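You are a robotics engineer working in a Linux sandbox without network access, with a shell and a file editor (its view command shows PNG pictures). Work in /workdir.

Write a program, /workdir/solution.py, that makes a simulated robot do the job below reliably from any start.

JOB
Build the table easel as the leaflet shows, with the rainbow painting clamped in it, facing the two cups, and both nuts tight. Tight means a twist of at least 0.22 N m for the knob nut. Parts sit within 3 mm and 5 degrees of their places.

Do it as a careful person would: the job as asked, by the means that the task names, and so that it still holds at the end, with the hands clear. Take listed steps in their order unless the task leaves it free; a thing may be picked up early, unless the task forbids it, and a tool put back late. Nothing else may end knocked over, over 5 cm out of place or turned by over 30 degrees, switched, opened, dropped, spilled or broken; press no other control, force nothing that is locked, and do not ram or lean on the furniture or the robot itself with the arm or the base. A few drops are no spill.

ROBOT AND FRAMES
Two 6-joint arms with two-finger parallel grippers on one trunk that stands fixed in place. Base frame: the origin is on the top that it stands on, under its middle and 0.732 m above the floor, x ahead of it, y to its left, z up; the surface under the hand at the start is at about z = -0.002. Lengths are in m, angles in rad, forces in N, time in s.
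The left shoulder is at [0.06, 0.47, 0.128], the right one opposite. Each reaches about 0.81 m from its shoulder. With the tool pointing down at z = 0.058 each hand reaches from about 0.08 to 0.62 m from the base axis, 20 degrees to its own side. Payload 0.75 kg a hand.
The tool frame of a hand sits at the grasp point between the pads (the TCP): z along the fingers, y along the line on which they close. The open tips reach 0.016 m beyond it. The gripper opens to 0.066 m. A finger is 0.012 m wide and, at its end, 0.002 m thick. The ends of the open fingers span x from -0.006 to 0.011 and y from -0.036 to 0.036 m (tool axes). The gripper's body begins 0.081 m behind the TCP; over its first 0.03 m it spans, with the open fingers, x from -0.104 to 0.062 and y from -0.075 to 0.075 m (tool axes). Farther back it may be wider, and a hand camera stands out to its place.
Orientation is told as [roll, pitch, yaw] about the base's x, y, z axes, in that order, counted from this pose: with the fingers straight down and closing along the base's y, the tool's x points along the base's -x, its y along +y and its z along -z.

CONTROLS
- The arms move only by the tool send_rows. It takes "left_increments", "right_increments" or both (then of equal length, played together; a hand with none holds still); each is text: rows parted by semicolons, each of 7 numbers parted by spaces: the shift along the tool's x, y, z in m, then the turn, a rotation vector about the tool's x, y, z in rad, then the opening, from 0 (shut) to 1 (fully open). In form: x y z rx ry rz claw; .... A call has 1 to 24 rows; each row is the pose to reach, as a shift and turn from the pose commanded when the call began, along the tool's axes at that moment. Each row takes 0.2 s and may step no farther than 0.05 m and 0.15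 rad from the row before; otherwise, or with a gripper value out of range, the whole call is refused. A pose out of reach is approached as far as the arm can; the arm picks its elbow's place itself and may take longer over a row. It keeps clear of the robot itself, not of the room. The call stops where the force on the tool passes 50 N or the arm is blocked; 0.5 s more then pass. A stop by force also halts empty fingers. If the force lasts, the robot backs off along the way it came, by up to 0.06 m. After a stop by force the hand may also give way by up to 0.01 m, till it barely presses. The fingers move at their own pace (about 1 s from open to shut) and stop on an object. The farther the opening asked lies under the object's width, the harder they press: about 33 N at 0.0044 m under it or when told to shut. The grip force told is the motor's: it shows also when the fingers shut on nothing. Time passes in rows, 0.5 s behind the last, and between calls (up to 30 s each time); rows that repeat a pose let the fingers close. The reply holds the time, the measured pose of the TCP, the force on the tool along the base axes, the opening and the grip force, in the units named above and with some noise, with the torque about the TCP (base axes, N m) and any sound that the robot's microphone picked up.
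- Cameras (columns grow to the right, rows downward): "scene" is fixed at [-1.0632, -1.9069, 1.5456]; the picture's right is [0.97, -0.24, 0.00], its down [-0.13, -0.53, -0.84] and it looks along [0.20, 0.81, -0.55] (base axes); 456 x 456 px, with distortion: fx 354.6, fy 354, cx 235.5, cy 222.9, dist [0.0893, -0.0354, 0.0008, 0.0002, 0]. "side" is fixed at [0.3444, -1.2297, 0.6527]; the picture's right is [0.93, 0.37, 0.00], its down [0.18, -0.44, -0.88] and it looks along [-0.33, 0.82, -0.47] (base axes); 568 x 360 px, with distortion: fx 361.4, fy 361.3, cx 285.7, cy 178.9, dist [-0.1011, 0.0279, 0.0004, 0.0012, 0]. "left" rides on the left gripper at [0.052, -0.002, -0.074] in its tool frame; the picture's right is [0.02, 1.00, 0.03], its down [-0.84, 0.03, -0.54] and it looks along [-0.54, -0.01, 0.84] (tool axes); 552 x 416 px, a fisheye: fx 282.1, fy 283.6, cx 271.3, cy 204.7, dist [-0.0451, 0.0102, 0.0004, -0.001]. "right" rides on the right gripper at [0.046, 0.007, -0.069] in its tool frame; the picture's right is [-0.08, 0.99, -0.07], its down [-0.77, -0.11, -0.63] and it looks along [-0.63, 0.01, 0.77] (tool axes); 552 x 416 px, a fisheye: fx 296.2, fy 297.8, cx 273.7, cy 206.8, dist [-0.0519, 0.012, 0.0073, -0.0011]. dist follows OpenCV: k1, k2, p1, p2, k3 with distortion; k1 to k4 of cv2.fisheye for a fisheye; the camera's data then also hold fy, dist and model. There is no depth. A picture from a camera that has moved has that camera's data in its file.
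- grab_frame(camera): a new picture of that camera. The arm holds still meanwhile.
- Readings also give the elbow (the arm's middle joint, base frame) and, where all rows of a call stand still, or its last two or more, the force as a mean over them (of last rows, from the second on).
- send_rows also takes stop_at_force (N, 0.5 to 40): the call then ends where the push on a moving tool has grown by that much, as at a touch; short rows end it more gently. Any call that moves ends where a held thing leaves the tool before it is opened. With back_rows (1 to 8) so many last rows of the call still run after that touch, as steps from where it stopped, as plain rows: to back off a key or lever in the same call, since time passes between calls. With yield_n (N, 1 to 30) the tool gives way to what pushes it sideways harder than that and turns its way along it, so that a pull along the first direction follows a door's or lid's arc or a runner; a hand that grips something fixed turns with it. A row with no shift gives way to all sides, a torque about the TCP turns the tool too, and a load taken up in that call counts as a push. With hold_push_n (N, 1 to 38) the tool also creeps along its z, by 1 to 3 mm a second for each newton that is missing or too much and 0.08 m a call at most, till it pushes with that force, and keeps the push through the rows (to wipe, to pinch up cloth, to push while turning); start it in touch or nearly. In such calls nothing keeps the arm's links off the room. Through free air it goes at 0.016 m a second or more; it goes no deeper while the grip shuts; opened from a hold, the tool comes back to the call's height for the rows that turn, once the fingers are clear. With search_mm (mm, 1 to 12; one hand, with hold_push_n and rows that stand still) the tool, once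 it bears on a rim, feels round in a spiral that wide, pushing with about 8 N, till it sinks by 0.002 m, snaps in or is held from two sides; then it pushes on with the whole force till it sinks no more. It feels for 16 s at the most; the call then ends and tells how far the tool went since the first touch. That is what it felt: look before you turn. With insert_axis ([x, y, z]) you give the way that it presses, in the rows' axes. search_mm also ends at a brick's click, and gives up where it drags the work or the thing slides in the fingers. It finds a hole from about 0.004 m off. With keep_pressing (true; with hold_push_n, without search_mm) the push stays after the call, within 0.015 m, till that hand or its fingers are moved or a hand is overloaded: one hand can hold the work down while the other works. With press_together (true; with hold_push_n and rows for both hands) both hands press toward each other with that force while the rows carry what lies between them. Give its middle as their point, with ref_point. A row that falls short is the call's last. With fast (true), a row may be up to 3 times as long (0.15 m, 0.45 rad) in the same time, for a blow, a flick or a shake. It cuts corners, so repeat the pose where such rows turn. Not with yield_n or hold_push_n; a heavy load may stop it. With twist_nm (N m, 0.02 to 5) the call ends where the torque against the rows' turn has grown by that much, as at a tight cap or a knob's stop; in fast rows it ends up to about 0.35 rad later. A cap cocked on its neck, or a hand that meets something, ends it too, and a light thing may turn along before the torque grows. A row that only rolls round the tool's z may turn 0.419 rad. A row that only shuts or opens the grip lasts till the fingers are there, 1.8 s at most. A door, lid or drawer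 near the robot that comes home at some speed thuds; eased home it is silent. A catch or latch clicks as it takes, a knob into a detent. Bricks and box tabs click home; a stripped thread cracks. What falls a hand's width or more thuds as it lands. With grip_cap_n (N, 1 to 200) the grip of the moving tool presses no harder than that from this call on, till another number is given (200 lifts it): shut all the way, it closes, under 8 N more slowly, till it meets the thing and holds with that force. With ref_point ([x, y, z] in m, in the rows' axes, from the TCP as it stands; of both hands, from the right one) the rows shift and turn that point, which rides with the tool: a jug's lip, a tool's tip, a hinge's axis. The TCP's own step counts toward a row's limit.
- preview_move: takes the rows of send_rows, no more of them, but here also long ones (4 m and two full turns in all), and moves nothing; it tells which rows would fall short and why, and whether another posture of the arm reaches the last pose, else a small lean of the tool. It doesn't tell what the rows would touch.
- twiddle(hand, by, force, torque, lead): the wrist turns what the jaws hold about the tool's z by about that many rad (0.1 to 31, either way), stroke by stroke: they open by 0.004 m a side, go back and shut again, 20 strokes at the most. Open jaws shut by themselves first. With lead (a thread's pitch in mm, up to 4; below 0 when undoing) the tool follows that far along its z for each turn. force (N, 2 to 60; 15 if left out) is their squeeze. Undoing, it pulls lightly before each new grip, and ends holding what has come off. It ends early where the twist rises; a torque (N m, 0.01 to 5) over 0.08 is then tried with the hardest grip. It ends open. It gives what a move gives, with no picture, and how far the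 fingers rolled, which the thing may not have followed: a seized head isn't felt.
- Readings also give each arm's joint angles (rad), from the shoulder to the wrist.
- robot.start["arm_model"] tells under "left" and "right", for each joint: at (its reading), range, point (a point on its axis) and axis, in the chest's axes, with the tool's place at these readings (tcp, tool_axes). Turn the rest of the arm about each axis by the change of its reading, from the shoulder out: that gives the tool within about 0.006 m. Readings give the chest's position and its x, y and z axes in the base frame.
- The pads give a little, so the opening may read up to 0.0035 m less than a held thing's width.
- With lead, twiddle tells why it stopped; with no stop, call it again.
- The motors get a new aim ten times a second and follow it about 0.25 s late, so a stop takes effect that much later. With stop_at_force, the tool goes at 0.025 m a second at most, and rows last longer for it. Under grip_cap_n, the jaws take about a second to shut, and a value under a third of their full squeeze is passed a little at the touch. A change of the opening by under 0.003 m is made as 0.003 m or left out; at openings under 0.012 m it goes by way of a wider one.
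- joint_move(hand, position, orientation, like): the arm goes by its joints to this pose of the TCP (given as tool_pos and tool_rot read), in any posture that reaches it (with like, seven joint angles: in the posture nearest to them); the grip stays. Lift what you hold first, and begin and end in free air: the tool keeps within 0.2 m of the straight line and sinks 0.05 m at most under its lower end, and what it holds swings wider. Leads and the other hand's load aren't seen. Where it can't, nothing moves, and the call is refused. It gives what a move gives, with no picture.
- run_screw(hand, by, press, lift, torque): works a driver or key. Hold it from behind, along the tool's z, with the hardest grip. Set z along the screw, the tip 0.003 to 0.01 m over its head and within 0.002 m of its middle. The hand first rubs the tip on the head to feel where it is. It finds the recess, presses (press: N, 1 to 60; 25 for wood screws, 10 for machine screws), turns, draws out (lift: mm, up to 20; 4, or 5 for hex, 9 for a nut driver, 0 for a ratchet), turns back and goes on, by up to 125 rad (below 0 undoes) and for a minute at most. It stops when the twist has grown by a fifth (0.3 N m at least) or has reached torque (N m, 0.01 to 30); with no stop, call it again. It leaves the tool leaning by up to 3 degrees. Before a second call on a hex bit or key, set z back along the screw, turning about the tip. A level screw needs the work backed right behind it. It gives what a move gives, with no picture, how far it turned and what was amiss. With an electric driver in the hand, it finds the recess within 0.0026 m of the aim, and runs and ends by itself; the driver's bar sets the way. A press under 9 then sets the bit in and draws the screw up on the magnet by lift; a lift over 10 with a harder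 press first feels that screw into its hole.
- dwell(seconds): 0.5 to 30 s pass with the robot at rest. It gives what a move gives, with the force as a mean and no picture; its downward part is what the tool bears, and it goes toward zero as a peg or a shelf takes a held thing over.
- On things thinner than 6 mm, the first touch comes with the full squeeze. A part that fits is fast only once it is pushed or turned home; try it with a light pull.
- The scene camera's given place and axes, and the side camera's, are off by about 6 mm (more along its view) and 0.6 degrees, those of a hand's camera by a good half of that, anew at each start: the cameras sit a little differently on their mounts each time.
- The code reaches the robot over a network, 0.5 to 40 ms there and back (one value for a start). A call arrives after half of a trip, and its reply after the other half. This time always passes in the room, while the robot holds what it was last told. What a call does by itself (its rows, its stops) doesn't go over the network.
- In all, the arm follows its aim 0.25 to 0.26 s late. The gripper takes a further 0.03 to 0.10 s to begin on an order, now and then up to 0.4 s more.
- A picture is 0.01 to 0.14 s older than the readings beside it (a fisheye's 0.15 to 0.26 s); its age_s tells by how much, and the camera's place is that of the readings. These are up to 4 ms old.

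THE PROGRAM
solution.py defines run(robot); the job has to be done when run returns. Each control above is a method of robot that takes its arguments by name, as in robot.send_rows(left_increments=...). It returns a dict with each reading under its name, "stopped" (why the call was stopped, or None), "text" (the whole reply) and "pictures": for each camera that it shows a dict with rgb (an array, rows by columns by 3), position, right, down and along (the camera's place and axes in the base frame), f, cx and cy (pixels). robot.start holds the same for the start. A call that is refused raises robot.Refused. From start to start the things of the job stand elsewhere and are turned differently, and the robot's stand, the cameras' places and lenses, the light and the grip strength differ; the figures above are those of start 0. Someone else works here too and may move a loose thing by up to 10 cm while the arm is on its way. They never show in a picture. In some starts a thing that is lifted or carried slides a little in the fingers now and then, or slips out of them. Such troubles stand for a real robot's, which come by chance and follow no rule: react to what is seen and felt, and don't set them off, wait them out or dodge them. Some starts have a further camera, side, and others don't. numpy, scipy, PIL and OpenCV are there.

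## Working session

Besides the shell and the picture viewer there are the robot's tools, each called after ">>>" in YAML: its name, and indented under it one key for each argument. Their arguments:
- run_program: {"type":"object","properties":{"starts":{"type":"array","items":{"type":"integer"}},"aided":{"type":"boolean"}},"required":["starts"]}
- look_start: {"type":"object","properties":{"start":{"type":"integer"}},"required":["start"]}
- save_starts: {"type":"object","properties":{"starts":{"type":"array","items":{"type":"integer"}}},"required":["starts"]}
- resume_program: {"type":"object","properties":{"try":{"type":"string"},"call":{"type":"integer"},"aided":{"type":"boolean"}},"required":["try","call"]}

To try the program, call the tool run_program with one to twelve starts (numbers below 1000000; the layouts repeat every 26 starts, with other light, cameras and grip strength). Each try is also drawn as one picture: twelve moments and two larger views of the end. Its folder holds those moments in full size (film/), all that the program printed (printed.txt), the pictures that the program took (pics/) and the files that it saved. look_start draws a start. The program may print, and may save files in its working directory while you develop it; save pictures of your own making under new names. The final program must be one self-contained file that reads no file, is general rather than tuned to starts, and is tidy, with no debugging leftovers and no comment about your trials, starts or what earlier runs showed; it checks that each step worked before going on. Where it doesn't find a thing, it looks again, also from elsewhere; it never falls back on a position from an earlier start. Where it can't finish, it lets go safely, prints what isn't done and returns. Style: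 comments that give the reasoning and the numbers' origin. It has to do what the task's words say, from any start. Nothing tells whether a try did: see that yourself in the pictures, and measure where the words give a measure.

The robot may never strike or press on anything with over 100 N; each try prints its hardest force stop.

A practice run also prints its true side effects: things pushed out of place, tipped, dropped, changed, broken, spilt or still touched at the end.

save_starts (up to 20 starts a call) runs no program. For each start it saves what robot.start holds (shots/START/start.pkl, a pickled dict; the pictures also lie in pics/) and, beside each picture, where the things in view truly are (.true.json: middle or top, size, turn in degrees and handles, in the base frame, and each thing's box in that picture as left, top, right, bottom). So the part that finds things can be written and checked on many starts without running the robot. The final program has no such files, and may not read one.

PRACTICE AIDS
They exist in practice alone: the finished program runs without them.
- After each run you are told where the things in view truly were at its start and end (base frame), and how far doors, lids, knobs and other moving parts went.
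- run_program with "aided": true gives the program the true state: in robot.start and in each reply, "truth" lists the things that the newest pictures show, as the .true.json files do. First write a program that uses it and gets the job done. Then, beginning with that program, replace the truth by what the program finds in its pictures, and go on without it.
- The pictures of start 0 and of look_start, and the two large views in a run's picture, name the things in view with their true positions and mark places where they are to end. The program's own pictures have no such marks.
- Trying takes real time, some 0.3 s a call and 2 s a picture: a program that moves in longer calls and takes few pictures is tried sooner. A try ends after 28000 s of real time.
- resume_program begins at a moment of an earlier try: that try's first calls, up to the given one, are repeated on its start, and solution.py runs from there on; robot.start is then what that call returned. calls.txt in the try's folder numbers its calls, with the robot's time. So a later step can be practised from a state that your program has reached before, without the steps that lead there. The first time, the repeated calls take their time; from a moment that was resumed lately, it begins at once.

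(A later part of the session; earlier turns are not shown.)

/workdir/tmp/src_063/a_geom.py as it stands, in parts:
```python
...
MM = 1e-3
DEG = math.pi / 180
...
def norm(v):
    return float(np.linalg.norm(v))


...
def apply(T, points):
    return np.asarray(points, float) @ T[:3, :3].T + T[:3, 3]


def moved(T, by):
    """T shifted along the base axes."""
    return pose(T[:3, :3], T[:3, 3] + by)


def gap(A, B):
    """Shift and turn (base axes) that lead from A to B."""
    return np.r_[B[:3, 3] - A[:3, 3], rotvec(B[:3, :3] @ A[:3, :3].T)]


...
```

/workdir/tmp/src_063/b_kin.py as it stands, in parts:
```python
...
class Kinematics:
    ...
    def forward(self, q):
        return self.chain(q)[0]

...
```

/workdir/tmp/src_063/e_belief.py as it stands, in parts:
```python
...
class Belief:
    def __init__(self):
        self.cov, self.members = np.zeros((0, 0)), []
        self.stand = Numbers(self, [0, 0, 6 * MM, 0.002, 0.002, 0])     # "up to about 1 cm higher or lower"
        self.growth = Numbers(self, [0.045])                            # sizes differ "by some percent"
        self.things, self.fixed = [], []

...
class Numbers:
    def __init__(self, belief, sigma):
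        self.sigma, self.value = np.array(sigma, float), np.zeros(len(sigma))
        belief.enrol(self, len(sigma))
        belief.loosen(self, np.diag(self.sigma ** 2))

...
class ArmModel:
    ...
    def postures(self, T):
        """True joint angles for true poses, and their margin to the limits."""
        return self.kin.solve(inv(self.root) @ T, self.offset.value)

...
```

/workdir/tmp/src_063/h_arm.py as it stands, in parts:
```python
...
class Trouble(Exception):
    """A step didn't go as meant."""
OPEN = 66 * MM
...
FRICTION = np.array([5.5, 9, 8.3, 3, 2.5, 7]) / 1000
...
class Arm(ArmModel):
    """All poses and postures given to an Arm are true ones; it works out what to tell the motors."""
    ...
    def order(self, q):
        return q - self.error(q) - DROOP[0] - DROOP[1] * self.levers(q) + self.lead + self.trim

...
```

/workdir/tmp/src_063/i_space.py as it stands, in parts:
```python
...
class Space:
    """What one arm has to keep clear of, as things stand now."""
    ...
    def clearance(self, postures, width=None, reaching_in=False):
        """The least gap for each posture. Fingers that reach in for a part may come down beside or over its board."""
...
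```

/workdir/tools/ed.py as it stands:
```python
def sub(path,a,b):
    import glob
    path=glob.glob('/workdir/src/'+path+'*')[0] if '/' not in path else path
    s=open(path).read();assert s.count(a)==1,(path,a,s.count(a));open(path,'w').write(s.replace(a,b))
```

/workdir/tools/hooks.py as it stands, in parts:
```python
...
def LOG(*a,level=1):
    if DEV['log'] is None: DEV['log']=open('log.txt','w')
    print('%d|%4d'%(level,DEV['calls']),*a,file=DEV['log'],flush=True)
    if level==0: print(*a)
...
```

```bash
cd /workdir && cat src/j_plan.py
```

```text
# ----------------------------------------------------------------------------
# The kinds of parts: how they lie, where they are held, and where they go
# ----------------------------------------------------------------------------

def ring(count, axis=Z):
    return [turn(axis * 2 * math.pi * i / count) for i in range(count)]


class Kind:
    """rests: how such a part usually lies, on the bare table or on something.
    odd: its other axes that may be up after a fall.
    alike: turns that leave it the same. guides: its points that have to meet their counterparts, in mm.
    pinches: point, closing axis, width, the side that the fingers come from (or any), and a cost.
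    From that side the tips end 7 mm past the point, however the hand leans.
    """

    def __init__(self, name, shape, rests, odd, alike, guides, pinches):
        self.name, self.shape, self.alike, self.guides = name, shape, np.array(alike), np.array(guides) * MM
        self.rests = [Rest(shape, *rest) for rest in rests]
        self.odd = [Rest(shape, up, 0, (1, 2), sum(self.alike[:, :3, :3] @ up @ up > 0.99) % 12) for up in odd]
        low = {tuple(rest.R[2].round() + 0): rest for rest in self.odd + self.rests[::-1] if rest.lift < 35 * MM}
        # The same again, fallen onto something.
        self.propped = [Rest(shape, rest.R[2], 14, (8, 12), rest.turns) for rest in low.values()]
        grasps, up = {}, self.rests[0].R[2]
        # Only turns about the upright axis give further grasps; the others would just tip the fingers.
        level = [same for same in alike if abs(up @ same[:3, :3] @ up) > 0.99]
        for (point, closing, width, side, cost), same, sign in itertools.product(pinches, level, (1, -1)):
            square = pose(frame(np.roll(closing, 1), np.cross(sign * closing, np.roll(closing, 1))))
            for tool in ring(24, closing) @ square:
                across, _, ahead = -side @ tool[:3, :3]
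                if ahead > -0.01:
                    T = same @ moved(tool, (point + side * (7 * ahead + 6 * abs(across) - 7)) * MM)
                    grasps[(T.round(5) + 0.0).tobytes()] = T, width * MM, cost
        self.pads, self.widths, self.costs = [np.array(column) for column in zip(*grasps.values())]

    def grasps(self, size):
        """The tool's pose in the part's axes for each grasp."""
        return scaled(self.pads, size) @ shift(*-PAD)

    def openings(self, size):
        return np.minimum(self.widths * size + 12 * MM, OPEN)


def scaled(T, size):
    T = np.array(T)
    T[..., :3, 3] *= size
    return T


FLAT, SAME, ANY = (0.3, 0.3), ring(1), np.zeros(3)
ENDS_AND_FACES = [a @ b for a in ring(2) for b in ring(2, X)]
MIDDLE, HOLES = [(0, 0, 0)], [(x, 0, 0) for x in POSTS]
KINDS = {kind.name: kind for kind in (
    Kind("base", BASE, [(Z,)], [], SAME, MIDDLE,
         [((x, y, z), X, 22, Z, cost) for x in (-89.25, 89.25) for y, z, cost in ((54, 13, 0), (-75, 23, 1))]),
    Kind("clamp bar", CLAMP_BAR, [(unit((0, -10, 49)), 0, (1, 2)), (Z, -1, (3, 5))], [-Z, Y, -Y, X, -X], SAME, HOLES,
         [((x, -13, 10.2), Y, 54, Z, abs(x) / 100) for x in (0, -22, 22, -42, 42, -72, 72)]
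         + [((x, -13, 2.5), Y, 54, -Z, 1) for x in (-72, 72)]
         + [((x, y, 6), Z, 12, np.sign(y) * Y, 1) for x in (-42, 42) for y in (7, -33)]),
    Kind("ledge", LEDGE, [(Z,)], [-Z, unit((0, -11, -29)), Y, -Y, X, -X], SAME, HOLES,
         [((x, 1.5, 24), Y, 25, Z, abs(x) / 40) for x in (0, -30, 30, -56, 56, -66, 66, -76, 76)]
         + [((x, -13, 6), Y, 54, -Z, 2) for x in (-72, 72)]
         + [((x, y, width / 2), Z, width, np.sign(y) * Y, 2)
            for x in (0, -76, 76) for y, width in ((7, 32), (-35, 21))]),
    Kind("painting", PAINTING, [(Z, 3, (4, 1)), (Y, 2, (3, 4), 2), (unit(3 * Y + Z), 1, (3, 5)), (-Y, 2, (3, 4))],
         [-Z, X, -X], SAME, [(x, 0, -51) for x in POSTS],
         [((x, 0, z), Y, 16, ANY, abs(x) / 100)
          for x in (0, -26, 26, -52, 52) for z in (-40, 0, 40) if z or abs(x) > 50]),
    Kind("upright", UPRIGHT, [(X, 14, (4, 3)), (X, 2, (4, 3))], [Y], ring(2), MIDDLE,
         [(2 * side + z * Z, closing, width, side, (z - 115) ** 2 / 2000)
          for z in (60, 100, 115, 135, 160, 190) for closing, width, side in ((Y, 14, ANY), (X, 20, Y))]),
    Kind("foot rail", FOOT_RAIL, [(Z, 0, FLAT, 2)], [Y], ENDS_AND_FACES, HOLES,
         [((x, 0, 1.5), Y, 32, Z, x / 60) for x in (0, 30, 56, 66, 76)] + [((0, 4, 0), Z, 16, Y, 0)]),
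    Kind("head rail", HEAD_RAIL, [(Z, 0, FLAT, 2)], [Y], ENDS_AND_FACES, HOLES,
         [((x, 0, 3.3), Y, 26, Z, x / 100) for x in (0, 20, 38)] + [((0, 3, 0), Z, 12, Y, 0)]),
    Kind("nut", NUT, [(Z, 0, FLAT, 0)], [-Z, X], ring(12), [(0, 0, -7)],
         [((0, 0, 3), Y, 30, Z, 0), ((0, 0, -2.5), Y, 30, -Z, 1)]),
    Kind("cup", CUP, [(Z, 0, FLAT, 0)], [-Z, X], ring(12), MIDDLE,
         [((0, 0, 22), Y, 36, ANY, 0), ((0, 0, 14), Y, 36, -Z, 1)]),
    # The tips have to pass a peg's axis, but stay above the rails of its cradle, 5 mm below that.
    # Where the hand has to lean across the cradle, it takes the peg by its ends.
    Kind("peg", PEG, [(X, 8, (1.5, 1)), (X, 0, (1, 1))], [Z], ring(24), [(0, 0, 19)],
         [((4.2, 0, -13), Y, 16, X, 0), ((1.8, 0, -2.5), Z, 43, X, 1)]),
)}

# Turned over about these heights (mm), these parts have nearly the same outline.
MIRROR_HEIGHTS = {"painting": 0, "clamp bar": 6, "cup": 15, "upright": SHOULDER / 2}


class Part(Thing):
    tries = 0      # attempts to take it, or to get rid of it, since it was last lifted

    def __init__(self, belief, kind):
        super().__init__(belief, kind.name, kind.shape)
        self.kind, self.seat, self.missed, self.tumbled = kind, None, False, False

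    @property
    def rests(self):
        """The ways in which it may lie, going by what is known."""
        ups = self.kind.alike[:, :3, :3] @ self.T[2, :3]
        return [rest for rest in self.kind.odd if self.known and max(ups @ rest.R[2]) > 0.95] or self.kind.rests

    @property
    def needs_both_hands(self):
        return self.name == "painting" and abs(self.T[2, 1]) > 0.7

    def turn_over(self):
        """Take it to be the other way up, in the same place."""
        self.relabel(shift(z=2 * MIRROR_HEIGHTS[self.name] * MM * self.belief.size) @ turn(math.pi * Y))

    def fall(self):
        """Till it has been seen again, a part that was lost counts as lying right below."""
        self.put(Rest(self.shape, self.T[2, :3]).at(self.body.middle[:2], 0, self.belief.size), spread(20, 20))
        self.tumbled = True


class Seat:
    """A part's place on the base, in mm, and the play that it has there. It goes in along way for depth mm.

    narrows are the stages that it has to pass before it may be let go: how far in each one ends, and how far
    toward the easel's back to aim in it; aft is that aim for the rest of the way.
    hosts are the seats of the parts that its guides meet (without any, that is the base). The uprights stand
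    loosely and lean, and each seat goes along with its hosts.
    """

    def __init__(self, base, name, place, depth, narrows, hosts=(), way=-Z, R=None, play=0.6, aft=0, thread=0):
        self.base, self.kind, self.local, self.play = base, KINDS[name], pose(R, np.array(place) * MM), play
        self.length, self.narrows, self.below, self.local_way = depth * MM, np.array(narrows) * MM, hosts, way
        self.aft, self.part, self.checked = aft * MM, None, False
        self.thread, self.strokes = thread * MM, 0       # the most that is left to screw down; it is 0 once tight

    @property
    def ideal(self):
        return self.base.T @ scaled(self.local, self.base.belief.size)

    @property
    def way(self):
        return self.base.T[:3, :3] @ self.local_way

    @property
    def depth(self):
        return self.length * self.base.belief.size

    def guides(self, T):
        return apply(T, self.kind.guides * self.base.belief.size)

    @property
    def hosts(self):
        return self.below if all(seat.part for seat in self.below) else []

    @property
    def T(self):
        if not self.hosts:
            return self.ideal
        ideal = self.guides(self.ideal)
        real = np.array([apply(host.part.T @ inv(host.ideal), point) for host, point in zip(self.hosts, ideal)])
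        return nudged(self.ideal, np.r_[(real - ideal).mean(0), skew(ideal, real - ideal) * Z])

    def jacobian(self):
        J, points = self.base.jacobian(), self.guides(self.ideal)
        if not self.hosts:
            return J
        moves = np.array([twists(shift(*-point))[:3] @ (host.part.jacobian() - J)
                          for host, point in zip(self.hosts, points)])
        return J + twists(shift(*points.mean(0))) @ np.vstack([moves.mean(0), np.outer(Z, skew(points, moves))])

    def before(self, distance):
        """The part's pose this far short of home."""
        seat = copy.copy(self)
        seat.local = moved(self.local, -distance / self.base.belief.size * self.local_way)
        return seat.T

    def receive(self, part):
        part.seat, self.part, self.checked, part.tumbled = self, part, False, False

    def expect(self, distance):
        """Take the part to be this far short of home. Its ends may be 1.5 mm off, a nut anywhere on its thread."""
        play = spread(self.play + self.thread / (3 * MM) * Z, 1.5 * MM / self.kind.shape.radius / DEG)
        self.part.put(self.before(distance), play, self)

    def offset(self):
        """How far the part is short of home, how far it is off the way in, and how far it is turned."""
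        off = gap(self.part.T, self.T)
        return off[:3] @ self.way, norm(np.cross(off[:3], self.way)), norm(off[3:])


def skew(points, moves):
    """How far the line from the first point to the last turns about z when they move a little."""
    span = points[-1] - points[0]
    return np.cross(Z, span) @ (moves[-1] - moves[0]) / max(span @ span, 1e-9)


def leaflet_steps(base):
    """The seats, step by step. Each height follows from the parts below it."""
    tip, peg, shoulder = SOCKET_FLOOR + np.array([STUD_TIP, PEG_HOLE, SHOULDER])
    ledge = peg + 8
    groove, clamp = ledge + 14, ledge + 14 + 102
    past_shoulders = [(tip - shoulder + 10, 0)]
    past_wall_then_lip = [(5, -2), (14, 2)]       # the groove is only 2 mm wider than the painting is thick
    uprights = [Seat(base, "upright", (x, 0, SOCKET_FLOOR), BEAM_TOP - SOCKET_FLOOR, [(10, 0)], play=0.3)
                for x in POSTS]
    shelf = [Seat(base, "ledge", (0, 0, ledge), tip - ledge, past_shoulders, uprights)]
    steps = [uprights,
             [Seat(base, "foot rail", (0, 0, BEAM_TOP + 8), tip - BEAM_TOP, past_shoulders, uprights)],
             [Seat(base, "peg", (72 * side, 0, peg), 19, [(12, 0)], [upright], -side * X,
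                   frame(-side * X, Z), (0.5, 0.5, 1.5))
              for side, upright in zip((-1, 1), uprights)],
             shelf,
             [Seat(base, "painting", (0, -20, groove + 51), 18, past_wall_then_lip, shelf * 2,
                   play=(1.5, 1, 0.5), aft=1)],
             # Loaded, the frame leans forward, 2 mm at the top. These two make up for that with their play.
             [Seat(base, "clamp bar", (0, 0, clamp), tip - clamp, past_shoulders, uprights, aft=2)],
             [Seat(base, "head rail", (0, 0, shoulder + 6), tip - shoulder, [(10, 0)], uprights, aft=2.5)],
             [Seat(base, "nut", (x, 0, shoulder + 19), tip - shoulder - 12, [(5, 0)], [upright], thread=THREAD)
              for x, upright in zip(POSTS, uprights)],
             [Seat(base, "cup", (x, y, RECESS_FLOOR), TRAY_TOP - RECESS_FLOOR, [(5, 0)]) for x, y in RECESSES]]
    return {seats[0].kind.name: seats for seats in steps}


STANDOFF = 30 * MM      # free moves begin and end this far from a grasp or a seat
REGRASP = 3             # setting a part down to take it anew costs as much as a very poor grasp


def strain(margin):
    """The cost of working this near to a joint's limit."""
    return np.where(margin > 0.04, 0.05 / np.maximum(margin, 0.04), np.inf)


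def withdrawal(T):
    """The way by which open fingers leave a part: back along the tool, and up."""
    return unit(Z - T[..., :3, 2])


class Handling:
    """Which arm takes a part and how, and where it has to be set down on the way to be taken anew.

    Costs are tables by arm and grasp; infinite means that it can't be done. The grasps are those of the
    part's kind, unless other poses of the tool (in the part's axes) and an opening are given.
    """

    def __init__(self, part, arms, ground, grasps=None, opening=0.0):
        self.part, self.arms, self.ground, self.size = part, arms, ground, part.belief.size
        self.grasps, self.openings, costs = part.kind.grasps(self.size), part.kind.openings(self.size), part.kind.costs
        if grasps is not None:
            self.grasps, self.openings, costs = grasps, np.full(len(grasps), opening), np.zeros(len(grasps))
        self.spaces = [Space(arm, ground, but=[part], other_arm=False) for arm in arms]
        body, self.holding = Body(part.shape, np.eye(4), self.size), np.tile(costs, (len(arms), 1)).astype(float)
        for (a, arm), g in itertools.product(enumerate(arms), range(len(self.grasps))):
            balls = arm.hand_balls(self.openings[g])
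            if (body.distance(apply(self.grasps[g], balls[:, :3])) < balls[:, 3] + 1 * MM).any():
                self.holding[a, g] = np.inf
            # Right before the lens, it doesn't show how the part sits in the fingers.
            self.holding[a, g] += ramp(body.distance((self.grasps[g] @ arm.mount)[:3, 3]), 45 * MM, 25 * MM)

    def at(self, poses, shifts, allowed=None):
        """Costs of holding the part at each of these poses and at these shifts from it, and of letting go there."""
        allowed = np.isfinite(self.holding if allowed is None else self.holding + allowed)
        costs = np.full((len(poses), *allowed.shape), np.inf)
        for (a, space), opening in itertools.product(enumerate(self.spaces), set(self.openings)):
            g = np.flatnonzero(allowed[a] & (self.openings == opening))
            if not len(g):
                continue
            tools = (np.array(poses)[:, None] @ self.grasps[g]).reshape(-1, 4, 4)
            rounded = tools.reshape(-1, 16).round(4) + 0.0
            _, first, same = np.unique(rounded, axis=0, return_index=True, return_inverse=True)
            tools = np.array([tools[first]] * (len(shifts) + 3))
            tools[3:, :, :3, 3] += np.array(shifts)[:, None]
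            tools[1:3, :, :3, 3] += np.multiply.outer([0.4 * STANDOFF, STANDOFF], withdrawal(tools[0]))
            postures, margin = space.arm.postures(tools)
            cost = strain(margin.min(0)) + np.where(np.ptp(postures, axis=0).max(1) > 2, np.inf, 0)
            gaps = np.full(len(cost), 1.0)
            for stage in postures:
                k = np.flatnonzero(np.isfinite(cost) & (gaps > 1.2 * MM))
                if len(k):
                    gaps[k] = np.minimum(gaps[k], space.clearance(stage[k], opening, reaching_in=True))
            cost += np.where(gaps > 1.2 * MM, 1 * MM / np.maximum(gaps, MM), np.inf)
            lack = -space.arm.kin.elbow_room(tools[:3]).T
            for k in np.flatnonzero(np.isfinite(cost) & (lack.max(1) > 0)):
                tightest = postures[lack[k].argmax(), k]
                cost[k] += lack[k].max() / (30 * MM) if space.arm.allowed(tightest, opening) else np.inf
            costs[:, a, g] = cost[same.ravel()].reshape(len(poses), -1)
        return costs

    def slant(self, poses):
        """On the table, a grasp from straight above is the surest."""
        return 1 + (np.array(poses)[:, None] @ self.grasps)[:, None, :, 2, 2]

    def on_table(self, T, allowed=None):
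        return (self.at([T], [1.5 * STANDOFF * Z], allowed) + self.slant([T]))[0]

    def in_seat(self, seat, allowed=None):
        """Costs for each of the part's alike poses in a seat."""
        back = np.linspace(0, seat.depth + STANDOFF, 3 + int(seat.depth / 0.03))[1:]
        return self.at(seat.T @ self.part.kind.alike, np.outer(back, -seat.way), allowed)

    def spots(self, random, keep_out=()):
        """Poses in which the part could be set down, and the costs of holding it there going by reach alone."""
        chart, part = self.ground.chart, self.part
        room = self.ground.gaps(self.ground.room, [*part.belief.bodies(but=[part]), *keep_out])
        free = chart.grid[(room > 20 * MM) & (abs(chart.grid - [0.3, 0]) < [0.25, 0.5]).all(2)]
        # It is put on an odd side only where it may have to be turned over, and then at a cost.
        rests = part.kind.rests[:1] + part.kind.odd * bool(part.parent or part.rests != part.kind.rests)
        rests = [Rest(part.shape, rest.R[2]) for rest in rests]
        poses = np.array([rests[i % len(rests)].at(xy, random.uniform(0, 2 * math.pi), self.size)
                          for i, xy in enumerate(random.choice(free, 3000))])
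        outline = part.shape.sparse * self.size @ poses[:, :3, :3].transpose(0, 2, 1) + poses[:, None, :3, 3]
        room = chart.read(room, outline).min(1)
        k = np.flatnonzero(room > 12 * MM)[:500]
        costs = np.full((len(k), *self.holding.shape), np.inf)
        for a, arm in enumerate(self.arms):
            tools, balls = poses[k, None] @ self.grasps, arm.hand_balls(OPEN)
            ok = np.isfinite(self.holding[a]) & (tools[..., 2, 2] < 0.1)
            ok[ok] = (tools[ok][:, 2, :3] @ balls[:, :3].T + tools[ok][:, 2, 3:] - balls[:, 3]).min(1) > 0.5 * MM
            costs[:, a][ok] = strain(np.minimum(*[arm.postures(shift(z=up) @ tools[ok])[1] for up in (0, 0.06)]) - 0.04)
        far = np.linalg.norm(poses[k, :2, 3] - part.T[:2, 3], axis=1)
        return poses[k], costs + self.slant(poses[k]) + (15 * MM / room[k] + far + (k % len(rests) > 0))[:, None, None]

    def stopover(self, random, here=0.0, finish=0.0, keep_out=()):
        """The best spot to set the part down on, and the costs of going by way of it.

        here and finish are the costs of taking it up now and of its last move; it may need three spots in all.
        Whether the hand has room is slow to work out, so that is done only for the spot that seems best so far.
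        """
        (poses, spots), tried = self.spots(random, keep_out), []
        while len(tried) < 80:
            to_go = finish
            for _ in range(3):
                onward = spots + REGRASP + (spots + self.holding + to_go).min((1, 2), keepdims=True)
                to_go = np.minimum(finish, onward.min(0))
            k = (here + onward).min((1, 2)).argmin()
            if k in tried:
                return poses[k], here + onward[k]
            tried.append(k)
            spots[k] = np.maximum(spots[k], self.on_table(poses[k], spots[k]))
        return None, self.holding + np.inf

    def best(self, costs):
        """The arm and the grasp that cost least."""
        if not np.isfinite(costs.min()):
            raise Trouble(f"no hand has a way to handle the {self.part.name}")
        a, grasp = np.unravel_index(costs.argmin(), costs.shape)
        return self.arms[a], grasp
```

```bash
cd /workdir && cat src/k_look.py; ls runs | tail -20; df -h . | tail -1
```

```text
# ----------------------------------------------------------------------------
# Moving about and looking
# ----------------------------------------------------------------------------

PAIRS = ("upright", "nut", "cup", "peg")
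AT_REST = ((0.1, 0.05), (3, 3))       # mm and degrees by which a part may have moved: hardly, or by a nudge
PARKED = -20       # degrees: turned outward, an arm is out of the other's way
# Inward turn, reach, height, tilt and roll of the first pictures: a near ring and a far one. The hands
# stay as high as they start, and roll so that the fingers don't hide the same things each time.
SURVEY = ([(inward, 0.2, 0.28, -20, roll) for inward, roll in ((-35, 0), (10, 20), (50, -20), (92, 0))]
          + [(inward, 0.33, 0.29, -3, roll) for inward, roll in ((80, 20), (55, -20), (28, 20), (0, -20), (-28, 0))])


class Bench:
    """The robot at its table, and all that it knows of what lies there."""

    def __init__(self, robot):
        self.belief, self.ground, self.random = Belief(), Ground(), np.random.default_rng(0)
        self.arms = [Arm(robot, self.belief, side) for side in ("left", "right")]
        self.arms[1].other, self.arms[0].other = self.arms
        self.parts = [Part(self.belief, kind) for kind in KINDS.values() for _ in range(1 + (kind.name in PAIRS))]
        self.base = self.parts[0]
        self.setbacks = 0       # how often the step in hand has failed
        self.belief.fixed = [Body(shape, shift(*arm.kin.shoulder[:2]))
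                             for arm in self.arms for shape in (ARM_PLATE, ARM_COLUMN)]
        self.belief.fixed += [Body(MAST, np.eye(4))]

    def try_to_go(self, arm, posture):
        arm.regain_aim()
        if arm.postures(arm.root @ arm.kin.forward(posture))[1] < -0.03:
            return False
        for margin in (20 * MM, 12 * MM, 5 * MM, 4 * MM, 3 * MM):
            path = Space(arm, self.ground).path(arm.posture, posture, margin, self.random)
            if path:
                arm.trim = np.zeros(6)
                arm.follow(path, 0.7 if arm.load else 1)
                return True
        return False

    def go(self, arm, posture):
        if not self.try_to_go(arm, posture):
            raise Trouble(f"the {arm.side} arm finds no clear way")

    def park(self, arm):
        if travel(arm.posture, arm.above(PARKED)) > 0.1:
            self.go(arm, arm.above(PARKED))

    def view(self, points, distance, arms=None, **wishes):
        """A picture of these points, taken by the nearer free hand that can get at them; None if neither can."""
        free = arms or [arm for arm in self.arms if not arm.load]
        free = sorted(free, key=lambda arm: norm(points.mean(0) - arm.kin.shoulder))
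        for farther, arm in itertools.product((1, 1.3, 1.7, 2.3), free):
            space = Space(arm, self.ground, other_arm=bool(arm.other.load))
            for posture in space.viewpoints(points, farther * distance, self.random, **wishes)[:1]:
                if not arm.other.load:
                    self.park(arm.other)
                if self.try_to_go(arm, posture):
                    if arm.opening < OPEN:
                        arm.grip(OPEN)
                    return arm.picture()
        LOG("no view")
        return None

    def track(self, picture, part, slack=AT_REST):
        """Fit a part where it is thought to be; failing that, allow for ever more movement (mm, degrees).

        Tells how well it fits, or None if the picture shows too little of it.
        """
        before, best = self.belief.save(), (0, None)
        for i, (mm, degrees) in enumerate(slack):
            part.may_have_moved(mm, degrees)
            fit = Fit(picture, part)
            if i == 0 and (expected := fit.count) < 12:
                return None
            # The least movement that explains the picture is the likeliest. Gloss and shade can spoil the colours.
            quality = fit.quality and (fit.quality * (0.4 + 0.6 * fit.colour_match())
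                                       - 0.04 * i - 0.1 * max(0, norm(fit.x) - 4))
            quality *= min(1, fit.count / (0.85 * expected))      # a fit that slinks out of sight proves little
            LOG("  fit", part.name, mm, fit.count, round(quality, 2), round(norm(fit.x), 1), level=2)
            # A hand sees its own load from one side only, and a fit that is little better may be quite wrong.
            if quality > best[0] + 0.1 * (best[0] > 0.55 and picture.arm.load is part):
                fit.accept()
                if all(arm.touches_load() for arm in self.arms if arm.load is part):
                    best = quality, self.belief.save()
            self.belief.restore(before)
            if quality > 0.8:
                break
        if best[0] > 0.5:
            self.belief.restore(best[1])
        return best[0]

    def review(self, picture, but=()):
        """Fit the parts nearby: they tell where the camera is. A missing one is sought round its place."""
        for part in self.parts:
            shows = part.known and not part.tumbled and prominence(picture, part.body) > 0.5
            if shows and part not in (*but, picture.arm.other.load):
                quality = self.track(picture, part, AT_REST[:1 if part.seat else 2])
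                absent = quality is not None and quality < 0.35 and prominence(picture, part.body) > 2
                if absent and part.parent is None:
                    middle = part.body.middle[:2]
                    part.missed = not self.detect(part, [picture], middle - 0.13, middle + 0.13, 0.66)
                    LOG("missing", part.name, round(quality, 2), part.missed, (part.body.middle[:2] - middle) * 1e3)

    def unsettle(self):
        """After the easel has been touched, its parts may be anywhere within their play."""
        self.base.may_have_moved(1, 0.7)
        for part in self.parts:
            if part.seat and part.parent is part.seat:
                part.seat.expect(max(part.seat.offset()[0], 0) if part.seat.thread or not part.seat.checked else 0)

    def detect(self, part, pictures, low=BENCH[0], high=BENCH[1], least=0.56, charted=None):
        """Seek a part with its middle between low and high. Tells how well the best pose fits, or 0 if none does."""
        def candidates(rests, count):
            rim = part.shape.radius
            chart = Chart(pictures[:count], np.maximum(low - rim, BENCH[0]), np.minimum(high + rim, BENCH[1]))
            within = ((low <= chart.grid) & (chart.grid <= high)).all(2)
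            return [c for rest in rests for c in chart.candidates(rest, self.belief.size, 3 + 6 // len(rests), within)]

        if part.tumbled:
            found = candidates(part.kind.rests + part.kind.odd, charted) + candidates(part.kind.propped, 1)
        else:
            found = candidates(part.rests, charted)
        return choose(part, sorted(found, key=lambda c: -c[0]), pictures, least=least)

    def survey(self):
        """Find everything, and learn the arms' errors from seeing the same parts in many postures."""
        for arm in self.arms:
            self.park(arm)
        pictures = []
        for arm in self.arms:
            for place in SURVEY:
                self.go(arm, arm.above(*place))
                pictures.append(arm.picture())
            learn_camera(arm, pictures[-len(SURVEY):])
        # Till the errors are known the pictures disagree by centimetres, so the base is sought in each alone.
        rest, unlearnt = self.base.kind.rests[0], self.belief.cov.copy()
        candidates = [c for picture in pictures for c in Chart([picture], *BENCH, 6 * MM).candidates(rest, 1, 2)]
        if not choose(self.base, sorted(candidates, key=lambda c: -c[0])[:8], pictures, mm=30):
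            raise Trouble("the base is nowhere to be seen")
        # That first step was too large for a linear filter: keep where it led, but learn the certainty anew.
        self.belief.cov = unlearnt
        rest.put(self.base, self.base.T, 30, 8)
        examine(self.base, pictures, 10)
        leaflets = sorted(find_leaflets(pictures), key=lambda leaflet: abs(leaflet.T[1, 3]))
        self.belief.fixed += leaflets + [Body(WALL, leaflet.T) for leaflet in leaflets[:1]]
        for part in self.parts[1:]:
            self.detect(part, pictures)
        self.ground.update(pictures, self.belief.bodies())
        for arm in self.arms:
            eyes = []
            for _ in range(4):
                picture = self.view(self.base.body.world(BASE.sparse), 0.22, [arm], unlike=eyes)
                if picture:
                    self.review(picture)
                    eyes.append(picture.eye)

    def close_up(self, part, elevation=(45, 85), **wishes):
        picture = self.view(part.body.world(part.shape.sparse), 0.1 + part.shape.radius, elevation=elevation, **wishes)
        if picture:
            self.review(picture, but=[part])
        return picture

    def inspect(self, part):
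        """Look at a loose part from close by. If it has fallen, has been moved or was never found, search for it."""
        part.missed, middle = False, part.body.middle
        picture = part.known and not part.tumbled and self.close_up(part)
        if picture:
            # From afar a part's two ends can be mixed up, so other poses get their chance too.
            quality = self.track(picture, part) or 0
            better = self.detect(part, [picture], middle[:2] - 0.06, middle[:2] + 0.06, max(0.6, quality + 0.02))
            if better or quality > 0.6:
                return
            LOG("lost", part.name, quality)
        self.search(part)

    def search(self, part):
        """Look round where the part was last, then all over the table."""
        places = [np.array([x, y, 0]) for y in np.linspace(-0.56, 0.56, 6) for x in (0.13, 0.35, 0.57)]
        last = part.body.middle * [1, 1, 0]
        places = [last] * 3 * part.known + sorted(places, key=lambda place: norm(place - last))
        part.tumbled, pictures = True, []
        least = 0.56 - 0.05 * min(self.setbacks, 2)      # a dull picture may show it too faintly to convince at once
        for place in places:
            patch = place + 0.1 * np.array([[x, y, 0.2] for x in (-1, 0, 1) for y in (-1, 0, 1)])
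            picture = self.view(patch, 0.24, elevation=(50, 88), unlike=[p.eye for p in pictures[:2]])
            if picture:
                pictures = [picture] + pictures[:2]
                self.review(picture)
                if self.detect(part, pictures, place[:2] - 0.25, place[:2] + 0.25, least) and self.identify(part):
                    return self.ground.update(pictures, self.belief.bodies())
        raise Trouble(f"a {part.name} is nowhere to be seen")

    def identify(self, part):
        """From above, a part looks much the same on several of its sides. Views from lower down tell them apart."""
        pictures, middle = [], part.body.middle[:2]
        for elevation in ((50, 85), (20, 45), (20, 45)):
            pictures += filter(None, [self.close_up(part, elevation, unlike=[picture.eye for picture in pictures])])
        part.tumbled = not self.detect(part, pictures, middle - 0.05, middle + 0.05, 0.58 - 0.01 * self.setbacks, 1)
        if part.name == "cup" and not part.tumbled and len(pictures) > 1 and abs(part.T[2, 2]) > 0.9:
            # Its outline is the same either way up. But seen from low down its mouth is dark, and its bottom shines.
            top, picture = part.body.middle + CUP.middle * self.belief.size, pictures[-1].locate()
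            LOG("mouth", picture.tones[0][picture.cell(picture.project(top))])
            if (picture.tones[0][picture.cell(picture.project(top))] < -0.4) != (part.T[2, 2] > 0):
                part.turn_over()
        LOG("identified", part.name, not part.tumbled, part.body.middle * 1e3, part.T[2, :3], TR(part.name))
        return not part.tumbled
063_start208
063_start209
063_start212
063_start213
063_start216
064_start216
065_start210
065_start211
065_start214
065_start216
065_start218
065_start226
065_start228
066_start215
066_start216
066_start217
066_start219
066_start220
066_start221
066_start242
/dev/vda        252G   16G   66G  20% /
```

```bash
cd /workdir && grep -n "def apply" -A6 src/a_geom.py; grep -n "def moved" -A6 src/a_geom.py; cat tools/ed.py; cat tools/res; sed -n 1,40p tools/off.py; cat tmp/t11.py; cat exp/j8.py exp/one.py
```

```text
76:def apply(T, points):
77-    return np.asarray(points, float) @ T[:3, :3].T + T[:3, 3]
78-
79-
80-def moved(T, by):
81-    """T shifted along the base axes."""
82-    return pose(T[:3, :3], T[:3, 3] + by)
80:def moved(T, by):
81-    """T shifted along the base axes."""
82-    return pose(T[:3, :3], T[:3, 3] + by)
83-
84-
85-def gap(A, B):
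86-    """Shift and turn (base axes) that lead from A to B."""
def sub(path,a,b):
    import glob
    path=glob.glob('/workdir/src/'+path+'*')[0] if '/' not in path else path
    s=open(path).read();assert s.count(a)==1,(path,a,s.count(a));open(path,'w').write(s.replace(a,b))
#!/bin/bash
# res "RUN:CALL RUN:CALL ..." [exp] : build a dev program that resumes from whichever of these checkpoints matches the joints
echo -n "RESUME=[" > /workdir/tmp/resume.py
for x in $1; do d=$(ls -d /workdir/runs/${x%:*}* | head -1); f=$(printf "%s/st/c%04d.pkl" $d ${x#*:}); ls $f >/dev/null; echo -n "'$f'," >> /workdir/tmp/resume.py; done
echo "]" >> /workdir/tmp/resume.py
python3 /workdir/tools/build.py dev /workdir/tools/hooks.py /workdir/tmp/resume.py ${2:-/workdir/exp/j1.py}
"""Offline access to dev runs: from off import *; job=ck('016_start9',151); show('016_start9',[43,44])"""
import sys,glob,os;sys.path.insert(0,'/workdir/tools')
exec(open('/workdir/tools/dev.py').read())
Job.only=lambda *a:0
class Fake:
    Refused=Exception
    def preview_move(s,**k): return {'text':''}
DEV={'robot':Fake()}
def rundir(r): return sorted(glob.glob(f'/workdir/runs/{r}*'))[-1]
def unsnap(path):
    class U(pickle.Unpickler):
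        def persistent_load(s,k): return eval(k)
    return U(open(path,'rb')).load()
def ck(r,n=None): return unsnap(f'{rundir(r)}/st/c{n:04d}.pkl' if n else sorted(glob.glob(rundir(r)+'/st/c*'))[-1])[0]
def pic(r,n):
    p,job,tr=unsnap(f'{rundir(r)}/st/p{n:03d}.pkl');p.rgb=p.rgb.astype(np.float32)
    if glob.glob(rundir(r)+'/st/c*'): job.ground=ck(r).ground
    return p,job,tr
def show(r,ns,cols=2,f=1.5,raw=False,crop=None):
    ims=[]
    for n in ns:
        p,job,tr=pic(r,n)
        im=cv2.resize(p.rgb.astype(np.uint8),None,fx=f,fy=f,interpolation=cv2.INTER_CUBIC) if raw else overlay(p,job.belief,f,mask=False)
        if crop: im=im[::-1,::-1][int(crop[1]*f):int(crop[3]*f),int(crop[0]*f):int(crop[2]*f)][::-1,::-1]
        ims.append(im)
    sheet(ims,min(cols,len(ims)),labels=list(ns))
if __name__=='__main__':
    a=sys.argv;show(a[1],eval('list(%s)'%a[2]) if 'range' in a[2] else [int(x) for x in a[2].split(',')],**eval('dict(%s)'%(a[3] if len(a)>3 else '')))
from off import *
ims=[]
for r in sys.argv[1:]:
    L=open(rundir(r)+'/log.txt').read().split('\n');i=[k for k,l in enumerate(L) if ' drag ' in l][0]
    n=[int(x.split()[-2]) for x in L[:i] if ' PIC ' in x][-1]
    c=[int(x.split('|')[1].split()[0]) for x in L[:i] if 'MARK' in x][-1]
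    p,job,tr=pic(r,n);job.ground=g=ck(r,c).ground
    part=[p for p in job.parts if p.name=='painting'][0]
    G=np.moveaxis(np.mgrid[0.1:.75:.0015,-.15:.65:.0015],0,-1)
    im=np.full(G.shape[:2]+(3,),255,np.uint8);im[g.chart.read(g.clutter,G)<=0]=(150,150,150)
    px=lambda P:((P[...,:2]-G[0,0])/.0015)[...,::-1].astype(np.int32)
    for b in job.belief.bodies():
        cv2.polylines(im,[cv2.convexHull(px(b.world(b.shape.corners)))],True,(255,0,0) if b.shape is PAINTING else (0,0,0))
    for k,legs in enumerate(list(job.ways_out(part))[:3]):
        cv2.polylines(im,[px(part.body.middle+np.r_[[0*Z],legs])],False,(0,160,0),2 if k==0 else 1)
    legs=np.array(L[i].split('[')[1].split(']')[0].split(),float).reshape(2,3)/1e3
    cv2.polylines(im,[px(part.body.middle+np.r_[[0*Z],legs])],False,(0,0,255))
    ims.append(im[::-1,::-1])
cv2.imwrite('/workdir/tmp/a.png',np.hstack(ims)[...,::-1])
def run(robot):
    job=begin(robot)
    try:
        if not RESUME: job.plan=job.plan[:3]
        last=job.plan[-1:];job.plan=job.plan[:-1];job.work();job.plan=last
        try: MARK('stand');job.raise_painting()
        except Trouble as t: print(t)
        mark('end');print(DEV['calls'],TR('paint'))
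    except Exception: LOG(traceback.format_exc()[-500:],level=0)
    flush_pic()
def run(robot):
    job=begin(robot)
    try:
        rest=job.plan[1:];job.plan=job.plan[:1];job.setbacks=0
        job.work();job.plan+=rest;mark('end');print([n for n,_ in job.plan][:1],DEV['calls'])
    except Exception: LOG(traceback.format_exc()[-700:],level=0)
    flush_pic()
```

```bash
cd /workdir && cp -r src tmp/src_066 && cat > tmp/e1.py <<'EOF'
from ed import sub
sub('h_','''    def __init__(self, robot, belief, side):
        super().__init__(belief, robot.start, side)
        self.robot, self.other, self.load, self.opening = robot, None, None, OPEN''','''    def __init__(self, robot, belief, ground, side):
        super().__init__(belief, robot.start, side)
        self.robot, self.ground, self.other, self.load, self.opening = robot, ground, None, None, OPEN''')
sub('k_','Arm(robot, self.belief, side)','Arm(robot, self.belief, self.ground, side)')
sub('h_','''    def settle(self, T, way, points, within):''','''    def run_up(self, T, way, points):
        """Turns of the joints that take these points of the tool 10 mm back from T, each well beyond its friction.

        A joint that hardly needs to move for that goes the way in which it doesn't bump the hand into anything.
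        """
        q, least = self.postures(T)[0], 0.012 + 2 * FRICTION
        backs = self.postures(np.array([moved(T, -mm * MM * way) for mm in (15, 20, 26, 34)]))[0] - q
        signs = np.array(list(itertools.product((1, -1), repeat=6)))[:, None]
        backs = np.where(abs(backs) < least, signs * np.copysign(least, backs), backs).reshape(-1, 6)
        backs = np.clip(backs, self.kin.low + 0.02 - self.order(q), self.kin.high - 0.02 - self.order(q))
        behind = [min((apply(T, points) - apply(tool, points)) @ way) for tool in self.root @ self.kin.forward(q + backs)]
        room = Space(self, self.ground).clearance(q + backs, reaching_in=True)
        k = np.argmax(np.minimum(behind, 10 * MM) + np.minimum(room, 1 * MM))
        LOG("  run_up", k, np.round(np.array([behind[0], room[0], behind[k], room[k]]) * 1e3, 1), level=2 - (k > 3))
        return backs[k]

    def settle(self, T, way, points, within):''')
sub('h_','''        for attempt in range(10):
            q, margin = self.postures(T)
            if margin < -0.03 or norm(gap(self.T, T)[:3]) > 70 * MM or norm(gap(self.T, T)[3:]) > 25 * DEG:
                raise Trouble(f"the {self.side} hand's goal has moved too far")
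            for distance in np.array([15, 20, 26, 34]) * MM:
                back = self.postures(moved(T, -distance * way))[0] - q
                back = np.copysign(np.maximum(abs(back), 0.012 + 2 * FRICTION), back)
                back = np.clip(back, self.kin.low + 0.02 - self.order(q), self.kin.high - 0.02 - self.order(q))
                if min((apply(T, points) - apply(self.root @ self.kin.forward(q + back), points)) @ way) > 10 * MM:
                    break
''','''        q, margin = self.postures(T)
        if margin < -0.03 or norm(gap(self.T, T)[:3]) > 70 * MM or norm(gap(self.T, T)[3:]) > 25 * DEG:
            raise Trouble(f"the {self.side} hand's goal has moved too far")
        back = self.run_up(T, way, points)
        for attempt in range(10):
''')
EOF
tools/py tmp/e1.py; grep -n "def postures" -A12 src/e_belief.py; cat tools/hooks.py | head -120
```

```text
178:    def postures(self, T):
179-        """True joint angles for true poses, and their margin to the limits."""
180-        return self.kin.solve(inv(self.root) @ T, self.offset.value)
181-
182-    def jacobian(self, q=None):
183-        q = self.q if q is None else q
184-        J = self.kin.joint_twists(q + self.error(q))
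185-        return self.belief.row((self.belief.stand, np.eye(6)), (self.foot, twists(shift(*self.kin.shoulder))),
186-                               (self.offset, J), (self.sag, J * self.levers(q)), (self.drift, J), (self.tick, J))
187-
188-    def assume(self, q):
189-        """Forget as much of the passing errors as going to this reading changes."""
190-        for numbers, keep in ((self.tick, 1.0 * (abs(q - self.drift.q) < 5e-4)),
# ---- development hooks (not part of the final program)
import resource,pickle,os,sys,time,traceback,io
np.set_printoptions(precision=2,suppress=True,linewidth=200)
DEV=dict(calls=0,pic=0,t0=time.time(),log=None,truth={},pending=None,clock=0)
def LOG(*a,level=1):
    if DEV['log'] is None: DEV['log']=open('log.txt','w')
    print('%d|%4d'%(level,DEV['calls']),*a,file=DEV['log'],flush=True)
    if level==0: print(*a)
class Proxy:
    def __init__(s,r): s.r=r;s.start=r.start;s.Refused=r.Refused
    def __getattr__(s,n):
        def f(**k):
            DEV['calls']+=1;o=getattr(s.r,n)(**k);DEV['reply']=o if 'left_width' in o else DEV.get('reply');DEV['clock']=o.get('clock',DEV['clock'])
            if n=='grab_frame': DEV['truth']=o.get('truth') or []
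            elif n!='preview_move':
                x=[l for l in o['text'].split('\n') if 'joints allow' not in l and not l.startswith(('left_','right_','chest','clock','truth','stops so far')) and l.strip()]
                if x: LOG('SAID',n,x,o['stopped'])
            return o
        return f
def _globals():
    G={id(v):k for k,v in globals().items() if isinstance(v,Shape)};G.update({id(v):'KINDS[%r]'%k for k,v in KINDS.items()});return G
def snapshot(obj,path):
    G=_globals()
    class P(pickle.Pickler):
        def persistent_id(s,o):
            if isinstance(o,Proxy): return 'DEV["robot"]'
            if isinstance(o,type) and globals().get(o.__name__) is o: return o.__name__
            return G.get(id(o))
    P(open(path,'wb')).dump(obj)
def unsnap(path):
    class U(pickle.Unpickler):
        def persistent_load(s,k): return eval(k)
    return U(open(path,'rb')).load()
def flush_pic():
    """Save the last picture with the state after it was used."""
    if DEV['pending']:
        n,p,tr=DEV['pending'];DEV['pending']=None;job=DEV['job'];rgb,g=p.rgb,job.ground
        p=copy.copy(p);p.rgb,job.ground=rgb.astype(np.uint8),None
        for k in('sight','tones','ink','edges'): vars(p).pop(k,None)
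        snapshot((p,job,tr),'st/p%03d.pkl'%n);job.ground=g
_pic,_call=Arm.picture,Arm.call
def picture(s):
    flush_pic();p=_pic(s);DEV['pic']+=1;LOG('PIC',DEV['pic'],s.side);DEV['pending']=(DEV['pic'],p,DEV['truth']);return p
def call(s,*a,**k): flush_pic();return _call(s,*a,**k)
Arm.picture,Arm.call=picture,call
def mark(name):
    job=DEV['job'];flush_pic();job.ground.chart.pictures=[]
    snapshot((job,DEV['calls'],DEV['pic']),'st/c%04d.pkl'%DEV['calls']);LOG('MARK',name,'real',round(time.time()-DEV['t0']),'cpu',round(time.process_time()),'clock',DEV['clock'],'rss',resource.getrusage(0).ru_maxrss//1024)
def begin(robot):
    os.makedirs('st',exist_ok=True);DEV['robot']=Proxy(robot);DEV['reply']=robot.start
    if RESUME and robot.start.get('clock',1)>0: DEV['job'],DEV['calls'],DEV['pic']=min(map(unsnap,RESUME),key=lambda s:sum(norm(a.q-a.kin.from_reading(robot.start[a.side+'_joint angles'])) for a in s[0].arms))
    else: DEV['job']=Job(DEV['robot'])
    return DEV['job']
RESUME=None
MARK=mark
NAMES={'base':'easel base','peg':'ledge peg','painting':'rainbow painting','nut':'knob nut','cup':'steel cup'}
def TRUE(seat):
    """True offset (easel axes, mm) of the seat's part from its place, and its tilt, where the truth shows it."""
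    for t in DEV['truth']:
        if t['name']=='easel base': DEV['base']=t
    b=DEV.get('base');c=[t for t in DEV['truth'] if t['name']==NAMES.get(seat.kind.name,seat.kind.name)]
    if not b or not c: return ''
    s=b['size'][0]/.2;R=rot(b['yaw']*DEG*Z);o=[((np.array(t['centre'])-b['centre'])@R+BASE.middle*s-apply(seat.local,seat.kind.shape.middle)*s)*1e3 for t in c]
    k=np.argmin([norm(v) for v in o]);return 'TRUE %s tilt %s'%(o[k].round(1),c[k].get('tilt'))

# Tries run side by side in little memory: one at a time does the survey's large computation.
import fcntl,ctypes
_choose,_view=choose,Bench.view
def choose(thing,c,pictures,**k):
    if len(pictures)>10 and not DEV.get('lock'): DEV['lock']=open('/workdir/tmp/lock%d'%(os.getpid()%2),'w');fcntl.flock(DEV['lock'],fcntl.LOCK_EX)
    return _choose(thing,c,pictures,**k)
def view(s,*a,**k):
    if DEV.get('lock'):
        flush_pic()
        for p in s.ground.chart.pictures: vars(p).clear()
        Picture.likeness.cache_clear();Picture.edge_distance.cache_clear();DEV.pop('lock').close()
    ctypes.CDLL('libc.so.6').malloc_trim(0);return _view(s,*a,**k)
Bench.view=view

def TR(name): return [(t['centre'],t['yaw'],t.get('tilt')) for t in DEV['reply'].get('truth') or [] if name in t['name']]
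```

```bash
cd /workdir && for r in 219 220; do grep -n "MARK painting\|MARK clamp" runs/066_start$r/log.txt | head -5; done; awk '/MARK painting/{f=1} /MARK fit the clamp/{f=0} f' runs/066_start219/log.txt | grep -v "^2" | grep -E "PIC|settle|insert miss|take|entered|TROUBLE" | tail -50 | cut -c1-110
```

```text
1519:1|1264 MARK painting real 1518 cpu 177 clock 1454.8 rss 675
1601:1|1295 MARK painting real 1563 cpu 184 clock 1509.7 rss 675
1836:1|1420 MARK clamp bar real 1814 cpu 197 clock 1760.6 rss 675
1908:1|1467 MARK clamp bar real 1874 cpu 205 clock 1840.8 rss 675
1391:1|1941 MARK painting real 1488 cpu 174 clock 1447.3 rss 631
1483:1|1974 MARK painting real 1536 cpu 181 clock 1506.4 rss 631
1845:1|2181 MARK clamp bar real 1930 cpu 202 clock 1927.0 rss 631
2011:1|3179 MARK clamp bar real 2138 cpu 222 clock 2110.8 rss 631
1|1282 PIC 148 left
1|1285 PIC 149 left
1|1286 settle 1 1.2 1.3
1|1295 PIC 150 right
1|1299 PIC 151 left
1|1299 take left painting [ 0.  0. 40.] [ 0.26  0.   -0.97] [0.97 0.   0.26]
1|1302 PIC 152 left
1|1303 PIC 153 left
1|1313 PIC 154 left
1|1317 PIC 155 right
1|1318 PIC 156 left
1|1318 insert miss 0.5 27.2 doubt 0.67
1|1320 settle 2 1.4 0.3
1|1323 PIC 157 right
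1|1323 insert miss 1.2 2.7 doubt 0.57
1|1324 settle 1 0.4 0.2
1|1327 PIC 158 right
1|1327 insert miss 4.2 0.3 doubt 0.55
1|1330 settle 3 0.1 0.3
1|1332 PIC 159 right
1|1332 insert miss 5.6 1.6 doubt 0.44
1|1339 settle 7 0.3 1.3
1|1342 PIC 160 right
1|1342 insert miss 6.9 1.7 doubt 0.62
1|1346 settle 4 0.4 0.5
1|1349 PIC 161 right
1|1352 entered 4.6 of 4.8
1|1358 entered 11.0 of 13.5
1|1359 PIC 162 right
1|1361 PIC 163 left
1|1361 insert miss 5.1 5.6 doubt 1.12
1|1363 settle 2 1.1 0.3
1|1366 PIC 164 right
1|1366 insert miss 4.4 1.9 doubt 0.78
1|1370 settle 4 0.3 0.8
1|1373 PIC 165 right
1|1373 insert miss 6.8 0.1 doubt 0.6
1|1382 settle 9 0.8 0.4
1|1385 PIC 166 right
1|1385 insert miss 6.8 1.9 doubt 0.46
1|1386 settle 1 0.4 0.8
1|1388 PIC 167 right
1|1388 insert miss 3.9 2.3 doubt 0.62
1|1393 settle 5 0.3 0.2
1|1396 PIC 168 right
1|1401 entered 5.5 of 4.8
1|1404 entered 15.0 of 13.5
1|1412 PIC 169 right
1|1414 PIC 170 right
1|1420 PIC 171 left
```

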